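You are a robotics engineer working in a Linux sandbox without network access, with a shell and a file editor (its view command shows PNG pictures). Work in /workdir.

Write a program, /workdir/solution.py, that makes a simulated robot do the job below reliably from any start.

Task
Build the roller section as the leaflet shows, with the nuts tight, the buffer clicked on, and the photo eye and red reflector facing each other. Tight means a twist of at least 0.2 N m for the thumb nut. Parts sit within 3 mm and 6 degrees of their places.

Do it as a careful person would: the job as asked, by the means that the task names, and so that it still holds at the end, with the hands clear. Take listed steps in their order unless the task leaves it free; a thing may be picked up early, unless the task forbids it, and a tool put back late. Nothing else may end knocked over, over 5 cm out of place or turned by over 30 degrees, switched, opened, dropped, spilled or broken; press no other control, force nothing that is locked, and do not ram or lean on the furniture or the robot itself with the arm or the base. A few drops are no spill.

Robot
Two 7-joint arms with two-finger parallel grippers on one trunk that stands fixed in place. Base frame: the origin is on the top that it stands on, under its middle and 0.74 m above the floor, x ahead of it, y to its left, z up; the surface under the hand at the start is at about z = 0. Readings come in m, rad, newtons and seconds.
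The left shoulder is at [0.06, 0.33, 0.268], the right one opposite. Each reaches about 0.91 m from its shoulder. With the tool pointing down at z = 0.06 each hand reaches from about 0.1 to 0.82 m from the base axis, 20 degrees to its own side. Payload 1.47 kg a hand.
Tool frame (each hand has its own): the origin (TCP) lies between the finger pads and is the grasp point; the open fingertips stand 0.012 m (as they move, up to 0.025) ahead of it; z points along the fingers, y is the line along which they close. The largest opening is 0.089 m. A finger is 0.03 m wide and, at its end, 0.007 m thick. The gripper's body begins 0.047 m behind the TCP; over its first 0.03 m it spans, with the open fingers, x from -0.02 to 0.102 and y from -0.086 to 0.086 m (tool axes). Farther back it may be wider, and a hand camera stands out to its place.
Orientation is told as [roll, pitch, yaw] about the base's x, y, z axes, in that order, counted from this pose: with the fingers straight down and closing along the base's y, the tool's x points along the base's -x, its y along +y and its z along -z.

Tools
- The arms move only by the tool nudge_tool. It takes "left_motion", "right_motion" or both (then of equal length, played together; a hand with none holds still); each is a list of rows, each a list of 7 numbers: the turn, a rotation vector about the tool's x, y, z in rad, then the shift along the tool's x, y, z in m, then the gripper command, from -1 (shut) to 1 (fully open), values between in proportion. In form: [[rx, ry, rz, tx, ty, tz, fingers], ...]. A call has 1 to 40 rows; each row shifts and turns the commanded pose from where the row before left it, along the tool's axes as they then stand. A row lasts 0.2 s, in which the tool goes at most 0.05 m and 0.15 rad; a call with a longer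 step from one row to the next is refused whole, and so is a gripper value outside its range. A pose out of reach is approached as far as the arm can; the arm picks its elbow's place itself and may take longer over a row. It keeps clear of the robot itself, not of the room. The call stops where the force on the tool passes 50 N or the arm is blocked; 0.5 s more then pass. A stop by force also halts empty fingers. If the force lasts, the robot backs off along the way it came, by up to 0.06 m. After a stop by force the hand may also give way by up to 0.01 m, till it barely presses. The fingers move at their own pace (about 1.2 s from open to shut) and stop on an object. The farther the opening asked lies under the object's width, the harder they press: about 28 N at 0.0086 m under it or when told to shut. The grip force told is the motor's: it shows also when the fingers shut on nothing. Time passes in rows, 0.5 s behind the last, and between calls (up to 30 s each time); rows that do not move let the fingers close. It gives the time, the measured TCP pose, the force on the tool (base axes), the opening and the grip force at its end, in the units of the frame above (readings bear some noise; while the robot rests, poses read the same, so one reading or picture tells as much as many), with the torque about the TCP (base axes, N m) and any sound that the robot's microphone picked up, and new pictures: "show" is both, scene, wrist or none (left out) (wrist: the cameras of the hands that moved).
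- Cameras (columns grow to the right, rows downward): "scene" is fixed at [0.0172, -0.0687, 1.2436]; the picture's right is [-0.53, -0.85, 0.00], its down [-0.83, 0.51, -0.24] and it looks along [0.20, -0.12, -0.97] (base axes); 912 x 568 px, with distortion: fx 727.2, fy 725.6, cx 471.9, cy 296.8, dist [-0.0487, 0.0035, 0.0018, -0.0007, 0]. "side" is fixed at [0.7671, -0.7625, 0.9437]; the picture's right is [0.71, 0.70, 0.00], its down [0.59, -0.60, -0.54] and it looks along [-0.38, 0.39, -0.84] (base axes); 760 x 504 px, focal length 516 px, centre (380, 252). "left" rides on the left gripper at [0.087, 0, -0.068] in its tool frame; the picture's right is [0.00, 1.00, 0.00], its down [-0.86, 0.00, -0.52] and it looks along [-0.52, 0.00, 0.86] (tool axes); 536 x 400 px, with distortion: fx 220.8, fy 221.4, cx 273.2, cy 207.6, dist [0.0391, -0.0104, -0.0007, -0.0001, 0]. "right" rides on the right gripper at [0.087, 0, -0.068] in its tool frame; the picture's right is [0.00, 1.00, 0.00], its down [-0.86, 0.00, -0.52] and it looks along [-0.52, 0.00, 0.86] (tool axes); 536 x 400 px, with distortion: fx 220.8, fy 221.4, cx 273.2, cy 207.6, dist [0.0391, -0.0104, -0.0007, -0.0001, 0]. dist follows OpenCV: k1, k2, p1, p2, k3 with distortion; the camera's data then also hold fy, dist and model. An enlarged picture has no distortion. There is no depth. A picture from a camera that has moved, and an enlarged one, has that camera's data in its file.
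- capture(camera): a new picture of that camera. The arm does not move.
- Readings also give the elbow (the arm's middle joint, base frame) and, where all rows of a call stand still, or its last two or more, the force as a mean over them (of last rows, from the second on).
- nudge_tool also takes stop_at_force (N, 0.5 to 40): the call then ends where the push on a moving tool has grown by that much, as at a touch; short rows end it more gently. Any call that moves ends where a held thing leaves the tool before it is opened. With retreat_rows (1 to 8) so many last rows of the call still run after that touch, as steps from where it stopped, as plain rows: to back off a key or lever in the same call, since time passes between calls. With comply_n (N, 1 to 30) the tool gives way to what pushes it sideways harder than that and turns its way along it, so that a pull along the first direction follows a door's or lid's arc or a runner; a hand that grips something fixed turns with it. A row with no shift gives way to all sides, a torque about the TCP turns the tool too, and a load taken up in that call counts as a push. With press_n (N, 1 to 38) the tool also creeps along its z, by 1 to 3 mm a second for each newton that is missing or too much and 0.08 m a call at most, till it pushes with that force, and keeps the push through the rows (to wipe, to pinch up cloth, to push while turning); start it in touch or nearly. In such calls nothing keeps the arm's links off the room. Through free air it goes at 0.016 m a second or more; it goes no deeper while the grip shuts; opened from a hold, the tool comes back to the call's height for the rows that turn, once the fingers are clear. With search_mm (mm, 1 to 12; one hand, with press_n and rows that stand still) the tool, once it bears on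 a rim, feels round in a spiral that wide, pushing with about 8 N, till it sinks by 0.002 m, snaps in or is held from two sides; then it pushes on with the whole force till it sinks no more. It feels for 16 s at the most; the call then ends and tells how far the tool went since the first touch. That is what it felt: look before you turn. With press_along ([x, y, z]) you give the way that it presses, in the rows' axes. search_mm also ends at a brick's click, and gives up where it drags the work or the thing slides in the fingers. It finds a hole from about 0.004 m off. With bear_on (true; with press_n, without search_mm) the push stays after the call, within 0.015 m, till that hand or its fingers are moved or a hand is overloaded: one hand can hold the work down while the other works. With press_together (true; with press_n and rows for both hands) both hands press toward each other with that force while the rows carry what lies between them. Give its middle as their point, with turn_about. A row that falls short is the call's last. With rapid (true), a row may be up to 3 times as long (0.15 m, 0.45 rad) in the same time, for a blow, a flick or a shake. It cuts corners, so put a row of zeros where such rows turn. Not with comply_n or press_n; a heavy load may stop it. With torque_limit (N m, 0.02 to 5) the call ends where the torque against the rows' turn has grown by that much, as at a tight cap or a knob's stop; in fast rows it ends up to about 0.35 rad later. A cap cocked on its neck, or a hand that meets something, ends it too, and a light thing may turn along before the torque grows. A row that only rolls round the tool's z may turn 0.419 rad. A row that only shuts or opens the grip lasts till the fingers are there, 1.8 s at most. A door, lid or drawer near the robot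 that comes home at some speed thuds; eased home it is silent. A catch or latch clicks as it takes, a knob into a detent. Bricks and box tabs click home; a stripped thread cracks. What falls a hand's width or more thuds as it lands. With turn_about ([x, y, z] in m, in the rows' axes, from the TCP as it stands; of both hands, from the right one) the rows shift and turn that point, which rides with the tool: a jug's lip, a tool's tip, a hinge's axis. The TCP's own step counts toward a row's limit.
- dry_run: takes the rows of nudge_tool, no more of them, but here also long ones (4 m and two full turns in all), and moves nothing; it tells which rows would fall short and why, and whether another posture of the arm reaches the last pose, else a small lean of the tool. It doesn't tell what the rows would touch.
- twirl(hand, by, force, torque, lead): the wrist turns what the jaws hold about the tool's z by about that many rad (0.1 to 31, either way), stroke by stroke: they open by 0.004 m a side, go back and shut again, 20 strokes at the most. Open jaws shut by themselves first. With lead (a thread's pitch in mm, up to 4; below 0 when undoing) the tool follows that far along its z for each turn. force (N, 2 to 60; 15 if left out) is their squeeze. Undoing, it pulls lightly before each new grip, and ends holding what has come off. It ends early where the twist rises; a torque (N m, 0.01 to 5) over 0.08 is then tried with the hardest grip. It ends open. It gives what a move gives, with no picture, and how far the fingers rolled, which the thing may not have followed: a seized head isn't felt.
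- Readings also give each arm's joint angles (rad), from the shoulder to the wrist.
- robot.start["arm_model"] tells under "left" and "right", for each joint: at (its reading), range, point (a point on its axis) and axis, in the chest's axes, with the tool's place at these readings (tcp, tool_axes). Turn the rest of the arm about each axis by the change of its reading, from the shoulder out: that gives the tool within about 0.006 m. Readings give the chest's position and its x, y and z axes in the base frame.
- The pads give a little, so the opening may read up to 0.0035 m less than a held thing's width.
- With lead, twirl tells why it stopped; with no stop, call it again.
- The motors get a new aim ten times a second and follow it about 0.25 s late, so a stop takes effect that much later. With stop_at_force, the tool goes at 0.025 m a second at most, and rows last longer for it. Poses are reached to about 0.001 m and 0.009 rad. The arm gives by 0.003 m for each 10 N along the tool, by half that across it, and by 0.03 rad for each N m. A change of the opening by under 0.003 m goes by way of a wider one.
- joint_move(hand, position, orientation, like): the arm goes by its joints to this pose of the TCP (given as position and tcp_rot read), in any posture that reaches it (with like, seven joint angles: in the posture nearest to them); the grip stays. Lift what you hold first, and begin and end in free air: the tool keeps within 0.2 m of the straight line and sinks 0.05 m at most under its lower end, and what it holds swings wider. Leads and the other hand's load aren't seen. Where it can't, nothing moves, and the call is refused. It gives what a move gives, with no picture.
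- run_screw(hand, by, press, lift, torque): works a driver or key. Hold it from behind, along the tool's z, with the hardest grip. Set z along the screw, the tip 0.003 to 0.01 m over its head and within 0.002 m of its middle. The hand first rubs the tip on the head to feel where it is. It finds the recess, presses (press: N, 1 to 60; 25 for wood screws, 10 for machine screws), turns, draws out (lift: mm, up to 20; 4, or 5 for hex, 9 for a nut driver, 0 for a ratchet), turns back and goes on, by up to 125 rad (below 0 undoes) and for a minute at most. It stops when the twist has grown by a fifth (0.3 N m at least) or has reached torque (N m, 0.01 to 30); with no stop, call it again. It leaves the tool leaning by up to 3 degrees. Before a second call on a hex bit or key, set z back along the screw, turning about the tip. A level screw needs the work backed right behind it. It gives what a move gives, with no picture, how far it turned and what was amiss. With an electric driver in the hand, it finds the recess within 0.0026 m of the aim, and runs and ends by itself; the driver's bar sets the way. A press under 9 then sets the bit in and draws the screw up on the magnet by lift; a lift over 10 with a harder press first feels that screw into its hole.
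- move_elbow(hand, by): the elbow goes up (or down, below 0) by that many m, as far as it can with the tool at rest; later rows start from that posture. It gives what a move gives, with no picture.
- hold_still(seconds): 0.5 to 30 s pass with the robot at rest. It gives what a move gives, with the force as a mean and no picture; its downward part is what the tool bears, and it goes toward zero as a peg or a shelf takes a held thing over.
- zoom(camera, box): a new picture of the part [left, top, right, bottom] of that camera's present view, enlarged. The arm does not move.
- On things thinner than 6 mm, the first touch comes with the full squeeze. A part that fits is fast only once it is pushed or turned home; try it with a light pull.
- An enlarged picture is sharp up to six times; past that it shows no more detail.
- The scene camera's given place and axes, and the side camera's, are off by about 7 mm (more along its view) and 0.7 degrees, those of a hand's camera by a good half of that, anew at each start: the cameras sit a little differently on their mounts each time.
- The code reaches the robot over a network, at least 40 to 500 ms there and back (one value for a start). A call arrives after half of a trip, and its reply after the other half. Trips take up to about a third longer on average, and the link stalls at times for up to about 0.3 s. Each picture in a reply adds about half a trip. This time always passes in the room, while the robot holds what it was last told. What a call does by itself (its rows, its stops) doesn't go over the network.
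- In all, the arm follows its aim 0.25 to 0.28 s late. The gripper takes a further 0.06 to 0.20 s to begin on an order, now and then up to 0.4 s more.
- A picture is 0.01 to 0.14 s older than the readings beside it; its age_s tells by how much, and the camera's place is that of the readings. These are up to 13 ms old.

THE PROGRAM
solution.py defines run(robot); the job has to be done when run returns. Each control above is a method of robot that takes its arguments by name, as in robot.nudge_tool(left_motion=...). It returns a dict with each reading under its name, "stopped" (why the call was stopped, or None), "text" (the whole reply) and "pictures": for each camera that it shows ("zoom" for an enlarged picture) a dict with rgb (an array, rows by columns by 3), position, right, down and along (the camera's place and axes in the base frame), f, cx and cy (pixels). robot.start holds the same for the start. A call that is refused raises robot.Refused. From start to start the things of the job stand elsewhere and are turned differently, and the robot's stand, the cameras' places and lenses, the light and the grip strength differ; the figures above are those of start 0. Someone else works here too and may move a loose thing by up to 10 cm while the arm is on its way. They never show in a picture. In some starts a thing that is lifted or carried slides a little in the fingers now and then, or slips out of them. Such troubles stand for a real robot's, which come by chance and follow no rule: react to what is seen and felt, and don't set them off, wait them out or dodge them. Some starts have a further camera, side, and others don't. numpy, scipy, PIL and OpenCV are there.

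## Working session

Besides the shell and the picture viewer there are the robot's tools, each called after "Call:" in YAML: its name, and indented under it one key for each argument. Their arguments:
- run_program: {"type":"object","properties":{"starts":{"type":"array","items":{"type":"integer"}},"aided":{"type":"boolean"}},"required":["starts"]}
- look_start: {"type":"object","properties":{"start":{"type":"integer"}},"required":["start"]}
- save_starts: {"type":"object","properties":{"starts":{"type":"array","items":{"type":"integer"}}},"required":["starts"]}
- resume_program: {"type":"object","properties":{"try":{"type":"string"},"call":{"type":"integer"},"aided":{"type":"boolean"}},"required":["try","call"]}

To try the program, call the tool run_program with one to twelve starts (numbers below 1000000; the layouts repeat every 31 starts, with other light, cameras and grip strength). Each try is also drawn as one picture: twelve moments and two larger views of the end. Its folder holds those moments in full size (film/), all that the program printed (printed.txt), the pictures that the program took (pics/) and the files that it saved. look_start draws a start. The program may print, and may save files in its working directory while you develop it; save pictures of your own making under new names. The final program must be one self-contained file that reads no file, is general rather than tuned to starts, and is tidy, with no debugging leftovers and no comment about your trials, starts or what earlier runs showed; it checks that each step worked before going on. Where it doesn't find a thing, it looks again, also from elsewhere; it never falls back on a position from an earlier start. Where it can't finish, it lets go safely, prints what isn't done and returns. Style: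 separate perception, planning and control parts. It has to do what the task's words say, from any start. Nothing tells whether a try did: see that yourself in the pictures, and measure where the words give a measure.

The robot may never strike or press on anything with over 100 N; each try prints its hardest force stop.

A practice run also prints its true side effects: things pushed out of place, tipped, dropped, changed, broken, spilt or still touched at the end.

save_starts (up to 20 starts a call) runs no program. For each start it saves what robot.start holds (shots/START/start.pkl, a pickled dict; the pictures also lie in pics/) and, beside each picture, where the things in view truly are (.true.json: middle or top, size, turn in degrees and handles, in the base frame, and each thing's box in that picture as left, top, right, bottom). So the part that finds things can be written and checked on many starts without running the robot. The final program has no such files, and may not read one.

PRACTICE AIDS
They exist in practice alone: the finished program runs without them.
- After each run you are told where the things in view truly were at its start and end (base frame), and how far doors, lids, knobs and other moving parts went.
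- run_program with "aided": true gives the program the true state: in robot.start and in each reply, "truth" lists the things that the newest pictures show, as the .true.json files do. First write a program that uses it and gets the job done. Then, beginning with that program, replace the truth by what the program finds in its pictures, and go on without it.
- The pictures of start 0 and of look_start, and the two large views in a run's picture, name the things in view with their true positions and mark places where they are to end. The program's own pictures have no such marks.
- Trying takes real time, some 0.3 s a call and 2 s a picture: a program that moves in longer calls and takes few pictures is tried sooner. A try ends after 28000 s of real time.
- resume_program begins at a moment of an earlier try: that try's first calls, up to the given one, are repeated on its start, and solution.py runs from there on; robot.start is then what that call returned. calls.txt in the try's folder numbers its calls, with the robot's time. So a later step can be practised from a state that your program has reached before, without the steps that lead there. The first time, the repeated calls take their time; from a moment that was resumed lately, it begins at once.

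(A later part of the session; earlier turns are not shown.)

```bash
cd /workdir; cat src/30_camera.py src/32_find.py
```

```text
# ======================================================================================================================
# Perception: pictures, and how well a shape in a pose explains them
# ======================================================================================================================

BEIGE = np.array([1.03, 1.0, 0.81])
LIKELY, SURE = 0.35, 0.55


def band(values, low, high, soft):
    return np.clip(np.minimum(values - low, high - values) / soft + 0.5, 0.0, 1.0)


TINTS = {
    "plain": lambda hue, sat, val: band(sat, -1, 0.155, 0.04),
    "steel": lambda hue, sat, val: np.maximum(band(sat, -1, 0.17, 0.04), band(val, 0, 0.55, 0.2) * band(sat, -1, 0.45, 0.1)),
    "shiny": lambda hue, sat, val: band(sat, -1, 0.19, 0.04) * band(val, 0.5, 9, 0.2),
    "grey": lambda hue, sat, val: band(sat, -1, 0.175, 0.04) * band(val, 0.22, 0.9, 0.12),
    "white": lambda hue, sat, val: band(sat, -1, 0.16, 0.04) * band(val, 0.6, 9, 0.2),
    "black": lambda hue, sat, val: band(val, -1, 0.55, 0.12) * band(sat, -1, 0.5, 0.1),
    "red": lambda hue, sat, val: band((hue + 60) % 360, 40, 75, 5) * band(sat, 0.4, 2, 0.15),
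    "orange": lambda hue, sat, val: band(hue, 15, 35, 5) * band(sat, 0.48, 2, 0.12),
    "wood": lambda hue, sat, val: band(hue, 24, 43, 5) * band(sat, 0.3, 0.6, 0.06),
    "gold": lambda hue, sat, val: band(hue, 36, 72, 5) * band(sat + 0.25 * np.clip(val - 1, 0, 1), 0.48, 2, 0.1),
    "yellow": lambda hue, sat, val: band(hue, 46, 68, 5) * band(sat, 0.42, 2, 0.1),
    "blue": lambda hue, sat, val: band(hue, 190, 245, 15) * band(sat, 0.22, 2, 0.1),
    "table": lambda hue, sat, val: band(hue, 42, 60, 5) * band(sat, 0.165, 0.29, 0.03),
}


@dataclass(eq=False)
class Camera:
    """A hand's camera: where it sits on the tool, how its picture is shifted, and how it renders the table's colour."""
    mount: np.ndarray = field(default_factory=CAMERA_MOUNT.copy)
    skew: np.ndarray = field(default_factory=lambda: np.zeros(2))
    table_colour: np.ndarray = field(default_factory=BEIGE.copy)


@dataclass(eq=False)
class Thing:
    kind: Kind
    pose: np.ndarray
    score: float = 1.0


class View:
    """An enlarged picture from a hand's camera, with the tool's pose and opening at that moment."""

    def __init__(self, picture, camera, tool, opening):
        self.rgb, self.camera, self.tool = picture["rgb"], camera, tool
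        self.focal, self.centre = picture["f"], np.array([picture["cx"], picture["cy"]]) - 0.5
        self.fingers = finger_shape(2 * round(opening / MM / 2))
        self.size = np.array(self.rgb.shape[1::-1])
        self._tints, self._grain = {}, (None, None)

    @property
    def pose(self):
        return self.tool @ self.camera.mount

    @property
    def eye(self):
        return self.pose[:3, 3]

    def project(self, points):
        local = moved(inverse(self.pose), points)
        return (local[..., :2] / np.maximum(local[..., 2:], 1e-3) + self.camera.skew) * self.focal + self.centre

    def frames(self, pixels, border=3):
        return ((pixels > border) & (pixels < self.size - 1 - border)).all(axis=-1)

    def pixel_size(self, point):
        return max(moved(inverse(self.pose), point)[2], 0.05) / self.focal

    def sees(self, points, blockers=()):
        """Which points are in the picture and not behind the fingers, the robot's stand or the given things."""
        seen = self.frames(self.project(points))
        for shape, pose in [(self.fingers, self.tool), (STAND, np.eye(4))] + [(t.kind.shape, t.pose) for t in blockers]:
            if seen.any():
                back = inverse(pose)
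                seen[seen] = ~shape.hides(moved(back, points[seen]), moved(back, self.eye), 0.0)
        return seen

    @cached_property
    def light(self):
        return cv2.GaussianBlur(((np.arange(256, dtype=np.float32) / 255) ** 2.2)[self.rgb], (0, 0), 0.6)

    @cached_property
    def directions(self):
        picture = cv2.GaussianBlur(np.log(self.rgb + np.float32(25)), (0, 0), 0.8)
        dx, dy = (cv2.Sobel(picture, cv2.CV_32F, *order, scale=1 / 8) for order in ((1, 0), (0, 1)))
        steps = np.dstack([(dx * dx - dy * dy).mean(axis=2), 2 * (dx * dy).mean(axis=2)])
        return steps / (np.linalg.norm(steps, axis=2, keepdims=True) + 0.02 ** 2)

    def grain(self, blur):
        """The edges as a field of doubled directions, so that a blurred copy still tells an edge's direction."""
        if self._grain[0] != blur:
            self._grain = blur, cv2.GaussianBlur(self.directions, (0, 0), max(0.8, 0.6 * blur))
        return self._grain[1]

    @cached_property
    def colours(self):
        """Hue in degrees, saturation, and brightness against the table's, with the camera's cast taken out."""
        balanced = cv2.GaussianBlur(self.rgb.astype(np.float32), (0, 0), 1.0) + 1
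        balanced *= (BEIGE / self.camera.table_colour).astype(np.float32)
        hue, saturation, value = cv2.split(cv2.cvtColor(balanced, cv2.COLOR_RGB2HSV))
        table = value[(np.abs(hue - 50) < 20) & (np.abs(saturation - 0.21) < 0.05)]
        return hue, saturation, value / np.clip(np.percentile(table, 65) if table.size > 5000 else 150, 90, 230)

    def tint(self, name):
        """How much each pixel looks like this colour, from 0 to 1."""
        if name not in self._tints:
            self._tints[name] = TINTS[name](*self.colours).astype(np.float32)
        return self._tints[name]


def sample(image, pixels, border=cv2.BORDER_REPLICATE):
    pixels = np.asarray(pixels, np.float32)
    return cv2.remap(image, pixels.reshape(len(pixels), -1, 2), None, cv2.INTER_LINEAR, borderMode=border).reshape(
        pixels.shape[:-1] + image.shape[2:])


def doubled(normals):
    """Directions in a picture with their angles doubled, so that opposite ones are the same."""
    return np.stack([normals[..., 0] ** 2 - normals[..., 1] ** 2, 2 * normals.prod(axis=-1)], axis=-1)


def balance(camera, views):
    """Takes the most common pale yellowish colour in front of the robot as the table's."""
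    spots = np.array(list(itertools.product(np.arange(0.1, 0.55, 0.01), np.arange(-0.45, 0.45, 0.01), [0.0])))
    colours = np.vstack([sample(cv2.blur(view.rgb, (5, 5)), pixels[view.frames(pixels)]) for view in views
                         for pixels in [view.project(spots)] if view.frames(pixels).any()]) + 1.0
    ratios = np.log(colours / colours[:, 1:2])
    ratios = ratios[(colours[:, 1] > 70) & (np.abs(ratios - np.log(BEIGE)).max(axis=1) < 0.25)]
    mode = np.array([np.median(ratios[:, 0]), 0.0, np.percentile(ratios[:, 2], 30)])
    for width in (0.06, 0.04, 0.03, 0.03):
        mode = np.average(ratios, axis=0, weights=np.exp(-0.5 * ((ratios - mode) ** 2).sum(axis=1) / width ** 2) + 1e-12)
    camera.table_colour = np.exp(mode)


class Outline:
    """The edge points of a shape that one view should show, and where the picture has edges near them."""

    def __init__(self, view, shape, pose, blockers, most):
        self.view = view
        eye = moved(inverse(pose), view.eye)
        sight = eye - shape.edge_points
        first, second = (shape.first * sight).sum(axis=1) > 0, (shape.second * sight).sum(axis=1) > 0
        chosen = np.flatnonzero((first ^ second) | (first & second & shape.sharp))
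        chosen = chosen[::max(1, int(view.frames(view.project(moved(pose, shape.edge_points[chosen]))).sum()) // most)]
        chosen = chosen[~shape.hides(shape.edge_points[chosen], eye, -0.2 * MM)]
        weights = np.where((first ^ second)[chosen], 1.0, 0.5) * shape.edge_weights[chosen]
        seen = view.sees(moved(pose, shape.edge_points[chosen]), blockers)
        self.share = weights[seen].sum() / max(weights.sum(), 1.0)
        self.points, self.tangents = shape.edge_points[chosen[seen]], shape.tangents[chosen[seen]]
        self.weights = weights[seen]

    def project(self, pose):
        pixels = self.view.project(moved(pose, self.points))
        along = unit(self.view.project(moved(pose, self.points + 0.5 * MM * self.tangents)) - pixels)
        return pixels, along[:, ::-1] * (-1, 1)

    def match(self, pose, reach):
        """Looks across each edge, within this distance, for the nearest clear step in the picture."""
        pixels, self.normals = self.project(pose)
        self.pixel = self.view.pixel_size(moved(pose, self.points.mean(axis=0)))
        self.reach = float(np.clip(reach / self.pixel, 2.0, 16.0))
        offsets = np.arange(-np.ceil(self.reach) - 1.5, np.ceil(self.reach) + 1.6, 0.5)
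        line = pixels[:, None] + offsets[:, None] * self.normals[:, None]
        sideways = (self.normals[:, ::-1] * (1, -1))[:, None]
        profile = sum(sample(self.view.light, line + side * sideways) for side in (-1.2, 0, 1.2)) / 3
        step = np.sqrt(((profile[:, 4:] - profile[:, :-4]) ** 2).mean(axis=2))
        contrast = step / ((profile[:, 4:] + profile[:, :-4]).mean(axis=2) / 2 + 0.02)
        offsets = offsets[2:-2]
        peaks = (step[:, 1:-1] >= step[:, :-2]) & (step[:, 1:-1] > step[:, 2:])
        clear = peaks * (contrast ** 2 / (contrast ** 2 + 0.12 ** 2))[:, 1:-1]
        best = (clear * np.exp(-(offsets[1:-1] / self.reach) ** 2)).argmax(axis=1)
        rows = np.arange(len(pixels))
        before, at, after = (step[rows, best + k] for k in range(3))
        found = offsets[best + 1] + np.clip(0.25 * (before - after) / np.minimum(before - 2 * at + after, -1e-9), -0.5, 0.5)
        self.targets = (pixels * self.normals).sum(axis=1) + found
        aligned = (unit(sample(self.view.directions, pixels + found[:, None] * self.normals)) * doubled(self.normals)).sum(axis=1)
        self.clear = clear[rows, best] * np.clip(0.2 + 1.2 * aligned, 0.0, 1.0)

    def equations(self, pose):
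        """The misses in pixels, their weights, and their slopes along shifts of the points in the camera's frame."""
        local = moved(inverse(self.view.pose) @ pose, self.points)
        misses = (self.view.project(moved(pose, self.points)) * self.normals).sum(axis=1) - self.targets
        depth = np.maximum(local[:, 2:], 1e-3)
        slopes = np.column_stack([self.normals, -(self.normals * local[:, :2] / depth).sum(axis=1)]) * self.view.focal / depth
        noise = max(0.5, 0.3 * MM / self.pixel, self.reach / 4)
        weights = self.weights * self.clear / (noise ** 2 + misses ** 2) / max(1.0, len(misses) / 40) ** 0.5
        return misses, weights, slopes, local

    def pose_slopes(self, pose, slopes, axes):
        """The slopes along the thing's shifts and turns about these axes through its origin."""
        slopes = slopes @ self.view.pose[:3, :3].T @ axes
        return np.column_stack([slopes, np.cross(self.points @ pose[:3, :3].T @ axes, slopes)])

    def support(self, pose):
        """The share of the outline that lies on edges of the picture."""
        self.match(pose, 1.2 * MM)
        misses = self.equations(pose)[0]
        near = np.exp(-0.5 * (misses / max(0.9, 0.6 * MM / self.pixel)) ** 2)
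        return float(np.average(self.clear * near, weights=self.weights))


def outlines(shape, pose, views, blockers, most=3, points=260):
    """The outlines in those views that show the most of the shape."""
    corners = moved(pose, shape.face_points[::max(1, len(shape.face_points) // 40)])
    framed = sorted(views, key=lambda view: -view.frames(view.project(corners)).mean())
    found = [Outline(view, shape, pose, blockers, points) for view in framed[:most] if view.frames(view.project(corners)).any()]
    return [outline for outline in found if len(outline.points) >= 10 and outline.share > 0.08]


def nudged(pose, values, axes):
    return pose_of(pose[:3, 3] + axes @ values[:3], turn(*axes @ values[3:])[:3, :3] @ pose[:3, :3])


def resting(distance=10 * MM, angle=0.3):
    """How freely a thing that stands on something level may differ from a guess: three shifts and three turns."""
    return np.array([distance, distance, 1e-6, 1e-6, 1e-6, angle])


def fit(shape, guess, views, blockers=(), freedom=resting(), axes=np.eye(3), reaches=(4, 2.5, 1.5, 1)):
    """The pose near the guess in which the shape's edges best meet the pictures', and its outlines there."""
    values, pose, lines = np.zeros(6), guess, []
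    for index, reach in enumerate(reaches):
        if index % 2 == 0:
            lines = outlines(shape, pose, views, blockers)
        for line in lines:
            line.match(pose, reach * MM)
        for _ in range(2):
            matrix, vector = np.eye(6), -values / freedom
            for line in lines:
                misses, weights, slopes, _ = line.equations(pose)
                slopes = line.pose_slopes(pose, slopes, axes) * freedom
                matrix, vector = matrix + slopes.T @ (slopes * weights[:, None]), vector - slopes.T @ (weights * misses)
            values = values + np.linalg.solve(matrix, vector) * freedom
            pose = nudged(guess, values, axes)
    return pose, lines


def snap(shape, guess, views, blockers, distance, angle, keep=1, axes=np.eye(3)):
    """The poses in which edges best run along the outline, from a grid of shifts along the first two of the axes
    and turns about the third."""
    step = max(1.2 * MM, distance / 7)
    steps = np.arange(-np.ceil(distance / step), np.ceil(distance / step) + 1) * step
    shifts = np.array(list(itertools.product(steps, steps))) @ axes[:, :2].T
    arm = np.linalg.norm(shape.corners @ guess[:3, :3].T @ axes[:, :2], axis=1).max()
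    angles = np.linspace(-angle, angle, 2 * int(np.ceil(angle * arm / (2 * step))) + 1)
    poses, totals, lines, drawn_at = [], [], [], np.inf
    for yaw in angles:
        pose = nudged(guess, np.array([0, 0, 0, 0, 0, yaw]), axes)
        if abs(yaw - drawn_at) > 0.3:
            lines, drawn_at = outlines(shape, pose, views, blockers, 2, 90), yaw
        total = np.zeros(len(shifts))
        for line in lines:
            grain = sample(line.view.grain(round(step / line.view.pixel_size(pose[:3, 3]))),
                           line.view.project(moved(pose, line.points) + shifts[:, None]), cv2.BORDER_CONSTANT)
            total += (grain * doubled(line.project(pose)[1])).sum(axis=2) @ line.weights
        poses.append(pose)
        totals.append(total / max(sum(line.weights.sum() for line in lines), 1.0))
    totals = np.reshape(totals, (len(angles), len(steps), len(steps)))
    peaks = np.flatnonzero(totals == maximum_filter(totals, 3, mode="nearest"))
    peaks = peaks[np.argsort(-totals.ravel()[peaks])[:keep]]
    return [shift(*shifts[peak % len(shifts)]) @ poses[peak // len(shifts)] for peak in peaks]


def colour_support(shape, pose, views, blockers):
    """How well the faces that the views show have their colours."""
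    found = {}
    for view in views:
        eye = moved(inverse(pose), view.eye)
        chosen = np.flatnonzero(((unit(eye - shape.face_points) * shape.face_normals).sum(axis=1) > 0.5) & (shape.face_tints != ""))
        chosen = chosen[::max(1, len(chosen) // 200)]
        chosen = chosen[~shape.hides(shape.face_points[chosen], eye, -0.2 * MM)]
< truncated lines 276-290 >
... * (supports + 0.2)))


def judged(kind, pose, lines, blockers):
    """The thing in this pose, scored from 0 to 1 by its edges, its colours and how much of it is seen."""
    colours = colour_support(kind.shape, pose, [line.view for line in lines], blockers) if kind.tint else 1.0
    seen = sum(line.share for line in lines) / kind.enough
    return Thing(kind, pose, edge_support(pose, lines) / kind.clarity * min(1.0, colours / 0.75) * min(1.0, seen))


def surest(things):
    return max(things, key=lambda thing: thing.score)


def refined(kind, guess, views, blockers, distance=6 * MM, angle=0.06, keep=1):
    """The best of the resting poses round a guess."""
    return surest(judged(kind, *fit(kind.shape, pose, views, blockers, reaches=(2.5, 1.5, 1)), blockers)
                  for pose in snap(kind.shape, guess, views, blockers, distance, angle, keep))


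class Map:
    """A grid on a level plane, onto which pictures are thrown."""

    def __init__(self, low, high, cell=3 * MM):
        self.low, self.high, self.cell = np.array(low), np.array(high), cell
        self.size = tuple(int(n) for n in (self.high - self.low) / cell)

    def around(self, point, distance):
        """The part of the map near a point."""
        point = np.clip(point[:2], self.low, self.high)
        return Map(np.maximum(self.low, point - distance), np.minimum(self.high, point + distance), self.cell)

    def evidence(self, views, masks, tint, height):
        """From -1 where the views don't show the colour to 1 where they do; 0 where they show nothing."""
        total, weight = np.zeros(self.size[::-1], np.float32), np.full(self.size[::-1], 0.05, np.float32)
        plane = np.array([[self.cell, 0, self.low[0]], [0, self.cell, self.low[1]], [0, 0, height], [0, 0, 1]])
        for view, mask in zip(views, masks):
            lens = np.column_stack([np.eye(3)[:, :2] * view.focal, [*(view.centre + view.camera.skew * view.focal), 1]])
            warp = dict(M=lens @ inverse(view.pose)[:3] @ plane, dsize=self.size, flags=cv2.INTER_LINEAR | cv2.WARP_INVERSE_MAP)
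            total += cv2.warpPerspective((2 * view.tint(tint) - 1) * mask, **warp)
            weight += cv2.warpPerspective(mask, **warp)
        return total / weight

    def free_space(self, points):
        """How far each cell is from the nearest of the points, as seen from above."""
        cells = np.round((points[:, :2] - self.low) / self.cell).astype(int)
        cells = cells[((cells >= 0) & (cells < self.size)).all(axis=1)]
        empty = np.ones(self.size[::-1], np.uint8)
        empty[cells[:, 1], cells[:, 0]] = 0
        empty = cv2.morphologyEx(empty, cv2.MORPH_OPEN, np.ones((11, 11), np.uint8))
        return cv2.distanceTransform(empty, cv2.DIST_L2, 5) * np.float32(self.cell)

    def stencil(self, polygons, yaw):
        """Positive over the turned polygons and negative just round them."""
        half = int(max(np.linalg.norm(polygon, axis=1).max() for polygon in polygons) / self.cell) + 5
        inside = np.zeros((2 * half + 1, 2 * half + 1), np.uint8)
        for polygon in polygons:
            corners = (polygon @ turn(z=yaw)[:2, :2].T / self.cell + half) * 16
            cv2.fillConvexPoly(inside, cv2.convexHull(corners.astype(np.int32)), 1, shift=4)
        around = cv2.dilate(inside, np.ones((7, 7), np.uint8)) - cv2.dilate(inside, np.ones((3, 3), np.uint8))
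        return (inside / inside.sum() - around / around.sum()).astype(np.float32) / 2

    def matches(self, evidence, polygons, period):
        """Yields places and turns at which the polygons fit the evidence, the best first."""
        arm = max(np.linalg.norm(polygon, axis=1).max() for polygon in polygons)
        yaws = np.linspace(0, period, int(np.ceil(period * arm / (3 * self.cell))), endpoint=False)
        best, best_yaw = np.zeros_like(evidence), np.zeros_like(evidence)
        for yaw in yaws:
            response = cv2.filter2D(evidence, -1, self.stencil(polygons, yaw), borderType=cv2.BORDER_CONSTANT)
            best_yaw[response > best] = yaw
            best = np.maximum(best, response)
        while best.max() > 0.18:
            row, column = np.unravel_index(best.argmax(), best.shape)
            cv2.circle(best, (int(column), int(row)), int(max(4, min(0.25 * arm, 0.02) / self.cell)), 0.0, -1)
            yield flat_pose(*(self.low + self.cell * np.array([column, row])), best_yaw[row, column])


WITHIN_REACH = Map((-0.1, -0.95), (0.85, 0.95))


def unexplained(view, things):
    """1 where a picture shows neither the robot nor one of these things."""
    mask = np.ones(view.size[::-1], np.float32)
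    for shape, pose in [(view.fingers, view.tool), (STAND, np.eye(4))] + [(t.kind.shape, t.pose) for t in things]:
        for solid in shape.solids:
            corners = moved(pose, solid.points)
            if (moved(inverse(view.pose), corners)[:, 2] > 0.01).any():
                cv2.fillConvexPoly(mask, cv2.convexHull(np.clip(view.project(corners), -2e4, 2e4).astype(np.int32)), 0.0)
    return mask


def laid(kind, attitude, level=0.0):
    """The pose of a part that rests in this attitude on a level above the origin."""
    return shift(z=level - moved(attitude, kind.shape.corners)[:, 2].min()) @ attitude


def standing(kind, pose):
    """The same pose of a part, told right side up where it is the same upside down."""
    return pose @ FLIP if kind.flips and pose[2, 2] < -0.9 else pose


def ground_levels(kind, position, known):
    """The levels on which a part might rest at this position."""
    levels = [0.0, RACK_LEVEL] if kind in ROLLERS and not any(thing.kind is RACK for thing in known) else [0.0]
    for thing in known:
        local, shape = moved(inverse(thing.pose), position)[:2], thing.kind.shape
        if (local > shape.low[:2]).all() and (local < shape.high[:2]).all():
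            if thing.kind is PLATE:
                levels = [PLATE_TOP * MM]
            elif thing.kind is RACK and kind in ROLLERS:
                levels = [RACK_LEVEL]
    return levels


def grounded(kind, seed, attitude, views, known, distance, angle, keep=1):
    """The best pose near a spot of the map for a part that rests there in this attitude."""
    thing = surest(refined(kind, seed @ laid(kind, attitude, level), views, known, distance, angle, keep)
                   for level in ground_levels(kind, seed[:3, 3], known))
    return best_of_lookalikes(thing, views, known) if thing.score > 0.15 else thing


def best_of_lookalikes(thing, views, blockers):
    """A slotted thing looks much the same one slot further on, and a cube of a part when turned, so these are tried too."""
    kind, middle = thing.kind, moved(thing.pose, thing.kind.shape.middle)
    if kind in (RAIL, RACK):
        poses = [thing.pose @ shift(way * SLOT_PITCH) for way in (1, -1)]
    elif kind in (EYE, REFLECTOR):
        poses = [shift(*middle) @ spin @ shift(*-middle) @ thing.pose for spin in spins(4)[1:]]
    else:
        return thing
    best = surest([thing] + [refined(kind, pose, views, blockers, 4 * MM, 0.0) for pose in poses])
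    return best_of_lookalikes(best, views, blockers) if best is not thing and kind in (RAIL, RACK) else best


def spot_under(pose):
    return flat_pose(*pose[:2, 3], yaw_of(pose))


def find_parts(kind, views, known, count, area, attitudes=(np.eye(4),)):
    """Up to this many parts of a kind that are not among the known things, the surest first."""
    masks = [unexplained(view, [thing for thing in known if thing.kind is not RACK]) for view in views]
    rivals = [thing for thing in known if thing.kind not in (RACK, PLATE)] if kind is not RACK else []
    found = []
    for attitude in attitudes:
        tint, solids = ("shiny", HIGHLIGHT) if kind is STEEL_ROLLER else (kind.tint, kind.shape.solids)
        tinted = [moved(laid(kind, attitude), solid.points) for solid in solids if solid.tint == tint]
        low, high = np.percentile(np.vstack(tinted)[:, 2], [0, 100])
        evidence = np.minimum(*(area.evidence(views, masks, tint, low + share * (high - low)) for share in (0.4, 0.8)))
        period = 2 * np.pi / (kind.spin if attitude[2, 2] > 0.9 else 1)
        turning = (min(0.25, 0.018 / kind.shape.radius), 3 if kind is STEEL_ROLLER else 1) if kind.shape.radius > 0.035 else (0.0, 1) if period < 1 else (period / 2, 4)
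        seeds = list(itertools.islice(area.matches(evidence, [points[:, :2] for points in tinted], period), 3 * count + 3))
        sure = []
        while seeds and len(sure) < count:
            seed = seeds.pop(0)
            if any(overlap(Thing(kind, seed @ laid(kind, attitude)), thing) for thing in sure):
                continue
            thing = grounded(kind, seed, attitude, views, known + sure, 10 * MM, *turning)
            if thing.score > LIKELY and not any(overlap(thing, rival) for rival in rivals + sure):
                if kind in ROLLERS and not any(overlap(thing, earlier) for earlier in found):
                    seeds += [spot_under(thing.pose) @ shift(y=way * SLOT_PITCH) for way in (1, -1)]
                found.append(thing)
                sure += [thing] if thing.score > SURE else []
    chosen = []
    for thing in sorted(found, key=lambda thing: -thing.score):
        if not any(overlap(thing, better) for better in chosen):
            chosen.append(thing)
    return chosen[:count]


def overlap(first, second):
    """Whether two things would take up the same room."""
    if np.linalg.norm(first.pose[:3, 3] - second.pose[:3, 3]) > 2 * (first.kind.shape.radius + second.kind.shape.radius):
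        return False
    shape = first.kind.shape
    inner = moved(inverse(second.pose) @ first.pose, shape.face_points - 2.5 * MM * shape.face_normals)
    return bool((second.kind.shape.distance(inner) < 0).mean() > 0.04)


def find_plate(views):
    """The plate, found by its grey face and then, either way round, by its outline in the views that show it best."""
    area = Map(WITHIN_REACH.low, WITHIN_REACH.high, 6 * MM)
    evidence = area.evidence(views, [unexplained(view, []) for view in views], "plain", PLATE_TOP * MM)
    best = Thing(PLATE, np.eye(4), 0.0)
    for seed in itertools.islice(area.matches(evidence, [PLATE.shape.solids[0].points[:, :2]], np.pi), 8):
        for guess in (seed, seed @ turn(z=np.pi)):
            for line in outlines(PLATE.shape, guess, views, [], 2):
                if line.share > 0.3:
                    best = surest([best, refined(PLATE, guess, [line.view], [], 25 * MM, 0.1)])
        if best.score > SURE:
            break
    return best if best.score > LIKELY else None


def find_table(views):
    """The table top: it ends at the first long straight edge on either side of the robot."""
    limits = []
    for side in (-1, 1):
        ys = side * np.arange(0.40, WITHIN_REACH.high[1], 0.004)
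        points = np.array([[(x, y, 0.0) for x in np.arange(-0.05, 0.75, 0.01)] for y in ys])
        total, count = np.zeros(points.shape[:2]), np.zeros(points.shape[:2])
        for view in views:
            pixels = view.project(points)
            along = unit(view.project(points + (MM, 0, 0)) - pixels)
            agreement = -(sample(view.grain(3), pixels) * doubled(along)).sum(axis=-1)
            total, count = total + view.frames(pixels) * agreement, count + view.frames(pixels)
        support = (total / np.maximum(count, 1)).sum(axis=1) / np.maximum((count > 0).sum(axis=1), 40)
        edges = ys[support > max(0.42, 0.7 * support.max())]
        limits.append(edges[0] if len(edges) else ys[-1])
    return Map((WITHIN_REACH.low[0], limits[0]), (WITHIN_REACH.high[0], limits[1]))


def find_leaflet(views, plate, table):
    """The leaflet, found by the patch of the table that its foot covers. It faces the robot."""
    area = Map((0.25, table.low[1]), (1.0, table.high[1]), 6 * MM)
    covered = -area.evidence(views, [unexplained(view, [plate]) for view in views], "table", 0.0)
    foot = LEAFLET.shape.solids[1].points[:, :2]
    for seed in area.matches(covered, [foot - foot.mean(axis=0)], np.pi):
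        guess = flat_pose(*seed[:2, 3], wrapped(yaw_of(seed), np.pi)) @ shift(*-foot.mean(axis=0))
        if abs(yaw_of(guess)) < 0.8 and not overlap(plate, Thing(LEAFLET, guess)):
            return surest([Thing(LEAFLET, guess, LIKELY), refined(LEAFLET, guess, views, [plate], 14 * MM, 0.05)])
    return None


def calibrate(things, views, loose=False):
    """Adjusts the cameras' mounts and the resting things' poses together, so that all views agree.

    With loose, the mounts may be far off, and each view first finds the things for itself."""
    cameras = list(dict.fromkeys(view.camera for view in views))
    first_thing = 8 * len(cameras)
    freedom = np.concatenate([[5 * MM] * 3 + [0.008] * 3 + [0.006] * 2] * len(cameras) + [resting(20 * MM)] * len(things))
    values = np.zeros(len(freedom))
    for camera, own in zip(cameras, values[:first_thing].reshape(-1, 8)):
        error = inverse(CAMERA_MOUNT) @ camera.mount
        own[:] = [*error[:3, 3], *rotation_vector(error), *camera.skew]
    for round_index, reach in enumerate((3, 2.5, 1.5, 1)):
        lines = []
        for index, thing in enumerate(things):
            shape, others = thing.kind.shape, [t for t in things if t is not thing]
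            for line in outlines(shape, thing.pose, views, others, len(views)):
                pose = thing.pose
                if loose and round_index == 0:
                    pose = snap(shape, pose, [line.view], others, 20 * MM, 0.04)[0]
                    pose = fit(shape, pose, [line.view], others, np.array([0.01, 0.01, 0.006, 0.01, 0.01, 0.02]))[0]
                    if line.share < 0.25 or line.support(pose) < 0.5:
                        continue
                line.match(pose, reach * MM)
                lines.append((index, line))
        for _ in range(6 if round_index == 0 else 2):
            matrix, vector = np.eye(len(values)), -values / freedom
            for index, line in lines:
                misses, weights, slopes, local = line.equations(things[index].pose)
                columns = np.r_[8 * cameras.index(line.view.camera) + np.arange(8), first_thing + 6 * index + np.arange(6)]
                slopes = np.column_stack([-slopes, -np.cross(local, slopes), line.normals * line.view.focal,
                                          line.pose_slopes(things[index].pose, slopes, np.eye(3))]) * freedom[columns]
                matrix[np.ix_(columns, columns)] += slopes.T @ (slopes * weights[:, None])
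                vector[columns] -= slopes.T @ (weights * misses)
            step = np.linalg.solve(matrix, vector) * freedom
            values[:first_thing] += step[:first_thing]
            for camera, own in zip(cameras, values[:first_thing].reshape(-1, 8)):
                camera.mount, camera.skew = CAMERA_MOUNT @ twist(own), own[6:].copy()
            for thing, own in zip(things, step[first_thing:].reshape(-1, 6)):
                thing.pose = nudged(thing.pose, own, np.eye(3))
```

```bash
cd /workdir; cat src/34_scene.py src/40_plan.py
```

```text
class Scene:
    """What is known to stand on the table. Parts that are built in are kept by their places on the plate."""

    def __init__(self, plate, views):
        self.plate, self.built, self.loose = plate, [], []
        self.table = find_table(views)
        self.leaflet = find_leaflet(views, plate, self.table)

    @property
    def assembly(self):
        return [self.plate] + [Thing(step.kind, self.plate.pose @ step.place) for step in self.built]

    @property
    def things(self):
        return self.assembly + ([self.leaflet] if self.leaflet else []) + self.loose

    def without(self, thing):
        return [each for each in self.things if each is not thing]

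    def lacking(self, kind):
        return kind.count - sum(thing.kind is kind for thing in self.things)

    def add_parts(self, views, kinds, area=None, fallen=False):
        """Looks in these views for the parts of these kinds that are not yet known."""
        for kind in kinds:
            if self.lacking(kind) > 0:
                attitudes = (np.eye(4), *(kind.fallen if fallen else ()))
                self.loose += find_parts(kind, views, self.things, self.lacking(kind), area or self.table, attitudes)

    def take_stock(self, views):
        """Finds all loose things. The rollers hide the rack, and the rack tells how high they lie, so they come twice."""
        self.add_parts(views, (RAIL, BAR, *ROLLERS, RACK))
        rollers = [thing for thing in self.loose if thing.kind in ROLLERS]
        for roller in rollers:
            again = grounded(roller.kind, spot_under(roller.pose), np.eye(4), views, self.without(roller), 8 * MM, 0.03)
            roller.pose, roller.score = again.pose, again.score
        self.loose = [thing for thing in self.loose if thing not in rollers or thing.score > SURE]
        self.add_parts(views, PARTS)

    def follow(self, thing, view):
        """A loose thing as this view shows it near its known pose, or None if too little of it is in view."""
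        others = self.without(thing)
        lines = outlines(thing.kind.shape, thing.pose, [view], others)
        if not lines or lines[0].share < 0.6:
            return None
        now = judged(thing.kind, *fit(thing.kind.shape, thing.pose, [view], others, resting(4 * MM, 0.1)), others)
        if now.score < SURE:
            now = surest([now, refined(thing.kind, thing.pose, [view], others, 12 * MM, 0.15)])
        return best_of_lookalikes(now, [view], others) if thing.kind in (EYE, REFLECTOR) else now

    def refresh(self, view):
        """Brings the loose things in this view up to date, and returns those that have gone from their places."""
        gone = []
        for thing in list(self.loose):
            now = self.follow(thing, view)
            if now and now.score > 0.42:
                thing.pose, thing.score = now.pose, now.score
            elif now and now.score < 0.25 and thing.kind is not RACK:
                self.loose.remove(thing)
                gone.append(thing)
        return gone

    def confirm(self, thing, view):
        """Whether a close view, which may show only a piece of a loose thing, has it in its known pose."""
        others = self.without(thing)
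        pose, lines = fit(thing.kind.shape, thing.pose, [view], others, resting(2 * MM, 0.03), reaches=(2.5, 1.5, 1))
        print("  near", thing.kind.name, round(edge_support(pose, lines) / thing.kind.clarity, 2), [round(l.share, 2) for l in lines], np.round((pose - thing.pose)[:2, 3] / MM, 1))
        if edge_support(pose, lines) < 0.45 * thing.kind.clarity or gap(pose, thing.pose)[0] > 4 * MM:
            return False
        thing.pose = between(thing.pose, pose, 0.5)
        return True

    def refresh_plate(self, views, also=(), far=False):
        """Follows shifts of the plate, by all that is built on it. Tells whether it was recognised."""
        kind, before, others = assembly_kind(tuple(self.built)), self.plate.pose, self.loose + list(also)
        now = judged(kind, *fit(kind.shape, before, views, others, resting(3 * MM, 0.015)), others)
        if now.score < SURE:
            guesses = [before, *(snap(kind.shape, before, views, others, 0.11, 0.6, 5) if far else ())]
            now = surest([now] + [refined(kind, guess, views, others, 20 * MM, 0.1) for guess in guesses])
        print("  plate", round(now.score, 2), np.round((now.pose - before)[:2, 3] / MM, 1))
        if now.score > 0.42:
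            self.plate.pose = now.pose
        return now.score > 0.42

    def find_built(self, step, views):
        """A built-in part as these views show it at its place."""
        others = [thing for thing in self.things if not np.array_equal(thing.pose, self.plate.pose @ step.place)]
        freedom = np.array([4 * MM, 4 * MM, 2 * MM, 0.02, 0.02, 0.1])
        guesses = [self.plate.pose @ shift(z=height * MM) @ step.place for height in ((0, 6) if step.kind is NUT else (0,))]
        return surest(judged(step.kind, *fit(step.kind.shape, guess, views, others, freedom), others) for guess in guesses)


def find_in_hand(kind, guess, view):
    """A gripped part near a guess: it may have slid along the pads and turned between them."""
    axes = view.tool[:3, [2, 0, 1]]
    freedom = np.array([4 * MM, 4 * MM, 1.5 * MM, 0.02, 0.02, 0.1])
    best = judged(kind, *fit(kind.shape, guess, [view], (), freedom, axes, (2.5, 1.5, 1, 1)), ())
    for pose in snap(kind.shape, guess, [view], (), 14 * MM, 0.45, 2, axes):
        slid = judged(kind, *fit(kind.shape, pose, [view], (), freedom, axes, (1.5, 1, 1)), ())
        best = slid if slid.score > 1.1 * best.score else best
    return best


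# ======================================================================================================================
# Planning: reach, clearance, routes, and which hand takes which part where
# ======================================================================================================================

TRAVEL_HEIGHT, LONG_PART_HEIGHT, SURVEY_HEIGHT, LOWEST_HOVER = 0.17, 0.25, 0.36, 0.145
ROW_SHIFT, ROW_TURN = 0.045, 0.14
MOST_ROLL = 2.6
AMPLE = 0.03


def to_polar(hand, tool):
    """The tool's reach, bearing and height about the shoulder, the wrist's roll, and the tool's lean (two numbers)."""
    offset = tool[:2, 3] - SHOULDERS[hand][:2]
    bearing = np.arctan2(offset[1], offset[0])
    local = turn(z=-bearing) @ tool @ FINGERS_DOWN
    lean = unit(np.cross(UP, local[:3, 2])) * np.arccos(np.clip(local[2, 2], -1.0, 1.0))
    return np.array([np.linalg.norm(offset), bearing, tool[2, 3], wrapped(yaw_of(turn(*-lean) @ local) - np.pi), *lean[:2]])


def from_polar(hand, polar):
    reach, bearing, height, roll, *lean = polar
    return flat_pose(*SHOULDERS[hand][:2], bearing, height) @ shift(reach) @ turn(*lean) @ turn(z=roll + np.pi) @ FINGERS_DOWN


def stretch(hand, tool):
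    """How far the wrist is from the shoulder."""
    wrist = tool[:3, 3] - WRIST_BEHIND * tool[:3, 2] - SHOULDERS[hand]
    along = wrist @ tool[:3, 2]
    return float(np.hypot(along, np.linalg.norm(wrist - along * tool[:3, 2]) - WRIST_ASIDE))


def in_reach(hand, tool):
    return 0.15 < stretch(hand, tool) < 0.615


def strain(hand, tool):
    """A cost for poses near the limits of the arm, infinite beyond them."""
    _, bearing, _, roll, *_ = to_polar(hand, tool)
    if not in_reach(hand, tool) or abs(roll) > MOST_ROLL or abs(bearing) > 2.0:
        return np.inf
    length = stretch(hand, tool)
    return 0.1 * abs(roll) + 2 * max(0.0, abs(roll) - 2.1) + 15 * max(0.0, length - 0.55, 0.2 - length)


def hover_over(hand, tool, kind):
    """Where the hand waits and looks before it goes to this pose, or None if it can't get high enough."""
    hover = tool @ shift(z=-0.1)
    for height in np.arange(LONG_PART_HEIGHT if kind in (RAIL, BAR) else TRAVEL_HEIGHT, LOWEST_HOVER, -0.02):
        hover[2, 3] = height
        if in_reach(hand, hover):
            return hover
    return None


class Room:
    """The things in the way, as points."""

    def __init__(self, things, shapes=(STAND,)):
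        self.points = np.vstack([shape.skin for shape in shapes] + [moved(thing.pose, thing.kind.shape.skin) for thing in things])

    def clearances(self, pose, boxes):
        """How far each of the boxes (lower and upper corners in this pose's axes) is from things and from the table."""
        middles, halves = boxes.mean(axis=1), (boxes[:, 1] - boxes[:, 0]) / 2
        heights = moved(pose, middles)[:, 2] - halves @ np.abs(pose[2, :3])
        local = moved(inverse(pose), self.points[self.points[:, 2] > heights.min() - AMPLE])
        local = local[((local > boxes[:, 0].min(axis=0) - AMPLE) & (local < boxes[:, 1].max(axis=0) + AMPLE)).all(axis=1)]
        outside = np.maximum(np.abs(local[:, None] - middles) - halves, 0.0)
        return np.sqrt((outside * outside).sum(axis=2).min(axis=0, initial=AMPLE ** 2)), heights

    def round_hand(self, tool, opening):
        """The clearance of the fingers, and that of the rest of the hand."""
        distances, heights = self.clearances(tool, hand_boxes(round(opening / MM)))
        fingers = distances[:FINGER_BOXES].min() if heights[:FINGER_BOXES].min() > 0.9 * MM else 0.0
        return fingers, min(distances[FINGER_BOXES:].min(), heights[FINGER_BOXES:].min())

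    def round_part(self, kind, pose):
        return self.clearances(pose, np.array([[kind.shape.low, kind.shape.high]]))[0][0]


SHOULDER_ROOM = Room([], [SHOULDER_SWEEP])


def route(room, hand, start, end, opening, load=None):
    """Tool poses between two polar ones along which the hand and its load keep clear, or None."""
    def clearance(tool):
        if not in_reach(hand, tool):
            return 0.0
        spaces = [*room.round_hand(tool, opening)]
        if load:
            spaces += [each.round_part(load.kind, tool @ inverse(load.hold)) for each in (room, SHOULDER_ROOM)]
        return min(spaces)

    wanted = max(3 * MM, min([16 * MM] + [clearance(from_polar(hand, polar)) - 2 * MM for polar in (start, end)]))
    for height, reach, rolls in itertools.product((0.0, 0.23, 0.3, SURVEY_HEIGHT), (None, 0.45, 0.33), range(3)):
        first, last = start.copy(), end.copy()
        for corner in (first, last):
            corner[0], corner[2] = reach or corner[0], max(corner[2], height)
        middle = (first + last) / 2
        middle[3] = (middle[3], start[3], end[3])[rolls]
        poses = polar_path(hand, [start, first, middle, last, end])
        if all(clearance(tool) >= wanted for tool in poses[:-1]):
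            return poses
    return None


def polar_path(hand, corners):
    """Tool poses a row apart along straight lines in polar coordinates."""
    poses = []
    for a, b in zip(corners, corners[1:]):
        change = b - a
        rows = max(np.linalg.norm([change[0], change[1] * max(a[0], b[0]), change[2]]) / ROW_SHIFT,
                   np.linalg.norm([change[1] + change[3], *change[4:]]) / ROW_TURN)
        count = int(np.ceil(rows * 1.02 - 1e-6))
        poses += [from_polar(hand, a + change * (k + 1) / count) for k in range(count)]
    return poses or [from_polar(hand, corners[-1])]


def upright(kind, pose):
    return pose[2, 2] > 0.9 or (kind.flips and pose[2, 2] < -0.9)


def extent(kind, pose, direction):
    """Where a part in this pose begins and ends along a direction."""
    along = moved(pose, kind.shape.corners) @ direction
    return along.min(), along.max()


def closing_directions(kind, pose):
    """The level directions along which the fingers can close on a part, each with a cost."""
    if upright(kind, pose) and kind.spin >= 4:
        return [((pose @ spin)[:3, 1], 0.0) for spin in spins(kind.spin)]
    return [(way * pose[:3, axis], 0.0 if axis == 1 else 1.0) for axis in range(3) for way in (1, -1)
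            if abs(pose[2, axis]) < 0.5 and kind.shape.high[axis] - kind.shape.low[axis] < WIDEST - 4 * MM]


def quarter_turns(kind, pose, most=3):
    """How often a part must be picked up and laid on another face before it stands upright."""
    if upright(kind, pose):
        return 0
    if most == 0 or np.ptp(extent(kind, pose, UP)) > 0.1:
        return np.inf
    return 1 + min((quarter_turns(kind, turn(*direction * np.pi / 2) @ pose, most - 1)
                    for direction, _ in closing_directions(kind, pose)), default=np.inf)


@dataclass(eq=False)
class Grasp:
    """A way to hold a part: hold is the tool's pose in the part's axes, and tip the quarter turn that is to follow."""
    kind: Kind
    hold: np.ndarray
    width: float
    cost: float
    tip: float = 0.0


def grasp_on(kind, pose, closing, lean, offset, tip=0.0):
    """The grasp with the fingers closing along this direction and leaning about it, or None if the pads would miss.

    The fingers are raised where they would touch the ground, now or after the part is tipped."""
    axes = pose_of(rotation=np.column_stack([np.cross(closing, -UP), closing, -UP])) @ turn(y=lean)
    across, forward = axes[:3, 0], axes[:3, 2]
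    near, far = extent(kind, pose, closing)
    depth = kind.depth if lean == 0 and upright(kind, pose) else max(kind.depth, 7 * MM)
    tips = pose[:3, 3] + closing * ((near + far) / 2 - pose[:3, 3] @ closing) + depth * forward + offset * across
    for up in (UP, turn(*-tip * closing)[:3, 2]):
        lowest = tips @ up - 0.015 * abs(across @ up)
        tips = tips + up * max(0.0, extent(kind, pose, up)[0] + 2 * MM - lowest)
    tool = shift(*(tips - tip_reach(far - near) * forward)) @ axes
    skin = moved(inverse(tool) @ pose, kind.shape.skin)
    if (tip_reach(far - near) - skin[np.abs(skin[:, 0]) < 0.012, 2]).max(initial=0.0) < 7 * MM:
        return None
    return Grasp(kind, inverse(pose) @ tool, far - near, 3 * abs(lean) * (tip == 0) + 50 * abs(offset), tip)


def grasps_on(thing, leaning):
    """The grasps from above; with leaning, those from a slant. A fallen part gets those that bring it nearer upright."""
    kind, pose = thing.kind, thing.pose
    turns = quarter_turns(kind, pose)
    for closing, cost in closing_directions(kind, pose):
        closing = unit(closing * (1, 1, 0))
        if turns == 0:
            offsets = kind.offsets if cost == 0 else (0.0,)
            ways = itertools.product(np.radians([-30, -15, 15, 30, 45] if leaning else [0]), offsets, [0.0])
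        else:
            ways = [(np.radians(lean) - max(tip, 0.0), 0.0, tip) for tip in (np.pi / 2, -np.pi / 2) for lean in (55, 62)
                    if leaning and quarter_turns(kind, turn(*closing * tip) @ pose) < turns]
        for lean, offset, tip in ways:
            grasp = grasp_on(kind, pose, closing, lean, offset, tip)
            if grasp:
                grasp.cost += cost
                yield grasp


@dataclass(eq=False)
class Access:
    """How a hand gets to a tool pose: from which hover and direction, and how wide its open fingers are there."""
    hand: str
    tool: np.ndarray
    hover: np.ndarray
    back: np.ndarray
    opening: float
    cost: float

    def before(self, tool, distance):
        return shift(*distance * self.back) @ tool


@dataclass(eq=False)
class Transfer:
    """One hand takes a thing and brings it to a target pose: its place, or a spot from which it can go on."""
    thing: Thing
    grasp: Grasp
    pick: Access
    put: Access
    target: np.ndarray
    final: bool

    @property
    def cost(self):
        return self.grasp.cost + self.pick.cost + self.put.cost


PICK_GAPS, RELEASE_GAPS = np.array([12, 8, 5, 3.5, 2.4, 1.6]) * MM, np.array([5, 2.5]) * MM
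NEAR, NEARER = 0.06, 0.032


def access(room, hand, grasp, pose, gaps, least):
    """The way to a part in this pose with the best of the fingers' gaps, or None where there is no room for it."""
    tool = pose @ grasp.hold
    cost, hover = strain(hand, tool), hover_over(hand, tool, grasp.kind)
    if cost == np.inf or hover is None:
        return None
    openings = np.minimum(WIDEST, grasp.width + 2 * gaps)
    (fingers, body), opening = max(((room.round_hand(tool, opening), float(opening)) for opening in openings),
                                   key=lambda entry: min(entry[0][0], entry[0][1] / 3))
    if fingers < least or body < 5 * MM:
        return None
    for back in (UP, -tool[:3, 2]):
        way = (shift(*NEARER / 2 * back) @ tool, shift(*NEARER * back) @ tool, shift(*NEAR * back) @ tool, hover)
        spaces = np.min([room.round_hand(above, opening) for above in way], axis=0)
        if spaces[0] >= least and spaces[1] >= 5 * MM:
            crowding = 3 * max(0.0, 1 - fingers / gaps[1]) + 3 * max(0.0, 1 - min(body, spaces[1]) / (20 * MM))
            crowding += 2 * (SHOULDER_ROOM.round_hand(tool, opening)[1] < 2 * MM)
            return Access(hand, tool, hover, back, opening, cost + crowding)
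    return None


def picking(room, hand, grasp, pose):
    """Rollers lie close together, but they are round and guide the fingers in."""
    return access(room, hand, grasp, pose, PICK_GAPS, (0.2 if grasp.kind in ROLLERS else 2) * MM)


class Planner:
    """Lists the transfers that bring a step's part to its place, or nearer to it, the best first."""

    def __init__(self, scene, step, busy_hand):
        self.scene, self.step, self.busy_hand = scene, step, busy_hand
        self.room = Room(scene.things)
        self.parts = [thing for thing in scene.loose if thing.kind is step.kind]
        self.places = [scene.plate.pose @ step.place @ spin for spin in spins(step.kind.spin)]
        self._placings = {}

    def transfers(self):
        yield from self._best_first(self._direct(thing, self.room) for thing in self.parts)
        for leaning in (False, True):
            picks = [(thing, grasp, pick) for thing in self.parts for grasp in grasps_on(thing, leaning)
                     for pick in (picking(self.room, hand, grasp, thing.pose) for hand in HANDS) if pick]
            for thing, grasp, pick in sorted(picks, key=lambda entry: entry[1].cost + entry[2].cost):
                yield from itertools.islice(self.set_downs(thing, grasp, pick), 1)

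    def _best_first(self, groups):
        return sorted((transfer for group in groups for transfer in group),
                      key=lambda transfer: transfer.cost + 0.3 * (transfer.pick.hand != self.busy_hand))

    def placing(self, hand, grasp, place):
        key = hand, (place @ grasp.hold).round(4).tobytes()
        if key not in self._placings:
            self._placings[key] = access(self.room, hand, grasp, place, RELEASE_GAPS, 0.2 * MM)
        return self._placings[key]

    def _direct(self, thing, room):
        """The transfers that take a part straight to its place, one for each grasp and hand."""
        for grasp in grasps_on(thing, False):
            for hand in HANDS:
                puts = [(put, place) for place in self.places for put in [self.placing(hand, grasp, place)] if put]
                pick = puts and picking(room, hand, grasp, thing.pose)
                if pick:
                    yield Transfer(thing, grasp, pick, *min(puts, key=lambda entry: entry[0].cost), True)

    def set_downs(self, thing, grasp, pick):
        """The transfers to free spots on the table from which a hand can go on."""
        kind, others = thing.kind, self.scene.without(thing)
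        attitude = turn(*pick.tool[:3, 1] * grasp.tip) @ pose_of(rotation=thing.pose[:3, :3])
        for target in itertools.islice(self._spots(others, kind, attitude, pick.hand, grasp), 40):
            there = Thing(kind, standing(kind, target))
            room = Room(others + [there])
            put = access(room, pick.hand, grasp, target, RELEASE_GAPS, 4 * MM)
            if put and (not upright(kind, target) or any(onward.cost < 6 for onward in self._direct(there, room))):
                yield Transfer(thing, grasp, pick, put, target, False)

    def _spots(self, others, kind, attitude, hand, grasp):
        """Poses of a part on the table, those with the most room and the easiest reach first."""
        area = Map((0.1, max(self.scene.table.low[1] + 0.05, -0.6)), (0.62, min(self.scene.table.high[1] - 0.05, 0.6)), 4 * MM)
        free = area.free_space(Room(others).points)
        hands = [each for each in HANDS if in_reach(each, shift(z=0.1) @ self.places[0] @ FINGERS_DOWN)]
        places = np.array(list(itertools.product(*(np.arange(low, high, 0.02) for low, high in zip(area.low, area.high)))))
        reaches = {each: np.linalg.norm(places - SHOULDERS[each][:2], axis=1) for each in HANDS}
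        awkward = {each: 15 * np.maximum(np.abs(reach - 0.43) - 0.13, 0.0) for each, reach in reaches.items()}
        costs = awkward[hand] + np.min([awkward[each] for each in hands or HANDS], axis=0)
        found = []
        for yaw in np.arange(0, 2 * np.pi, np.pi / 8):
            rest = turn(z=yaw - yaw_of(attitude @ grasp.hold)) @ laid(kind, attitude)
            outline = moved(rest, kind.shape.skin[::max(1, len(kind.shape.skin) // 120)])[:, :2]
            spaces = sample(free, (places[:, None] + outline - area.low) / area.cell, cv2.BORDER_CONSTANT).min(axis=1)
            total = np.where(spaces > 0.012, costs + 40 * np.maximum(0.06 - spaces, 0.0), np.inf)
            for index in np.argsort(total)[:8]:
                target = shift(*places[index]) @ rest
                found.append((total[index] + strain(hand, target @ grasp.hold), target))
        return [target for cost, target in sorted(found, key=lambda entry: entry[0]) if cost < np.inf]
```

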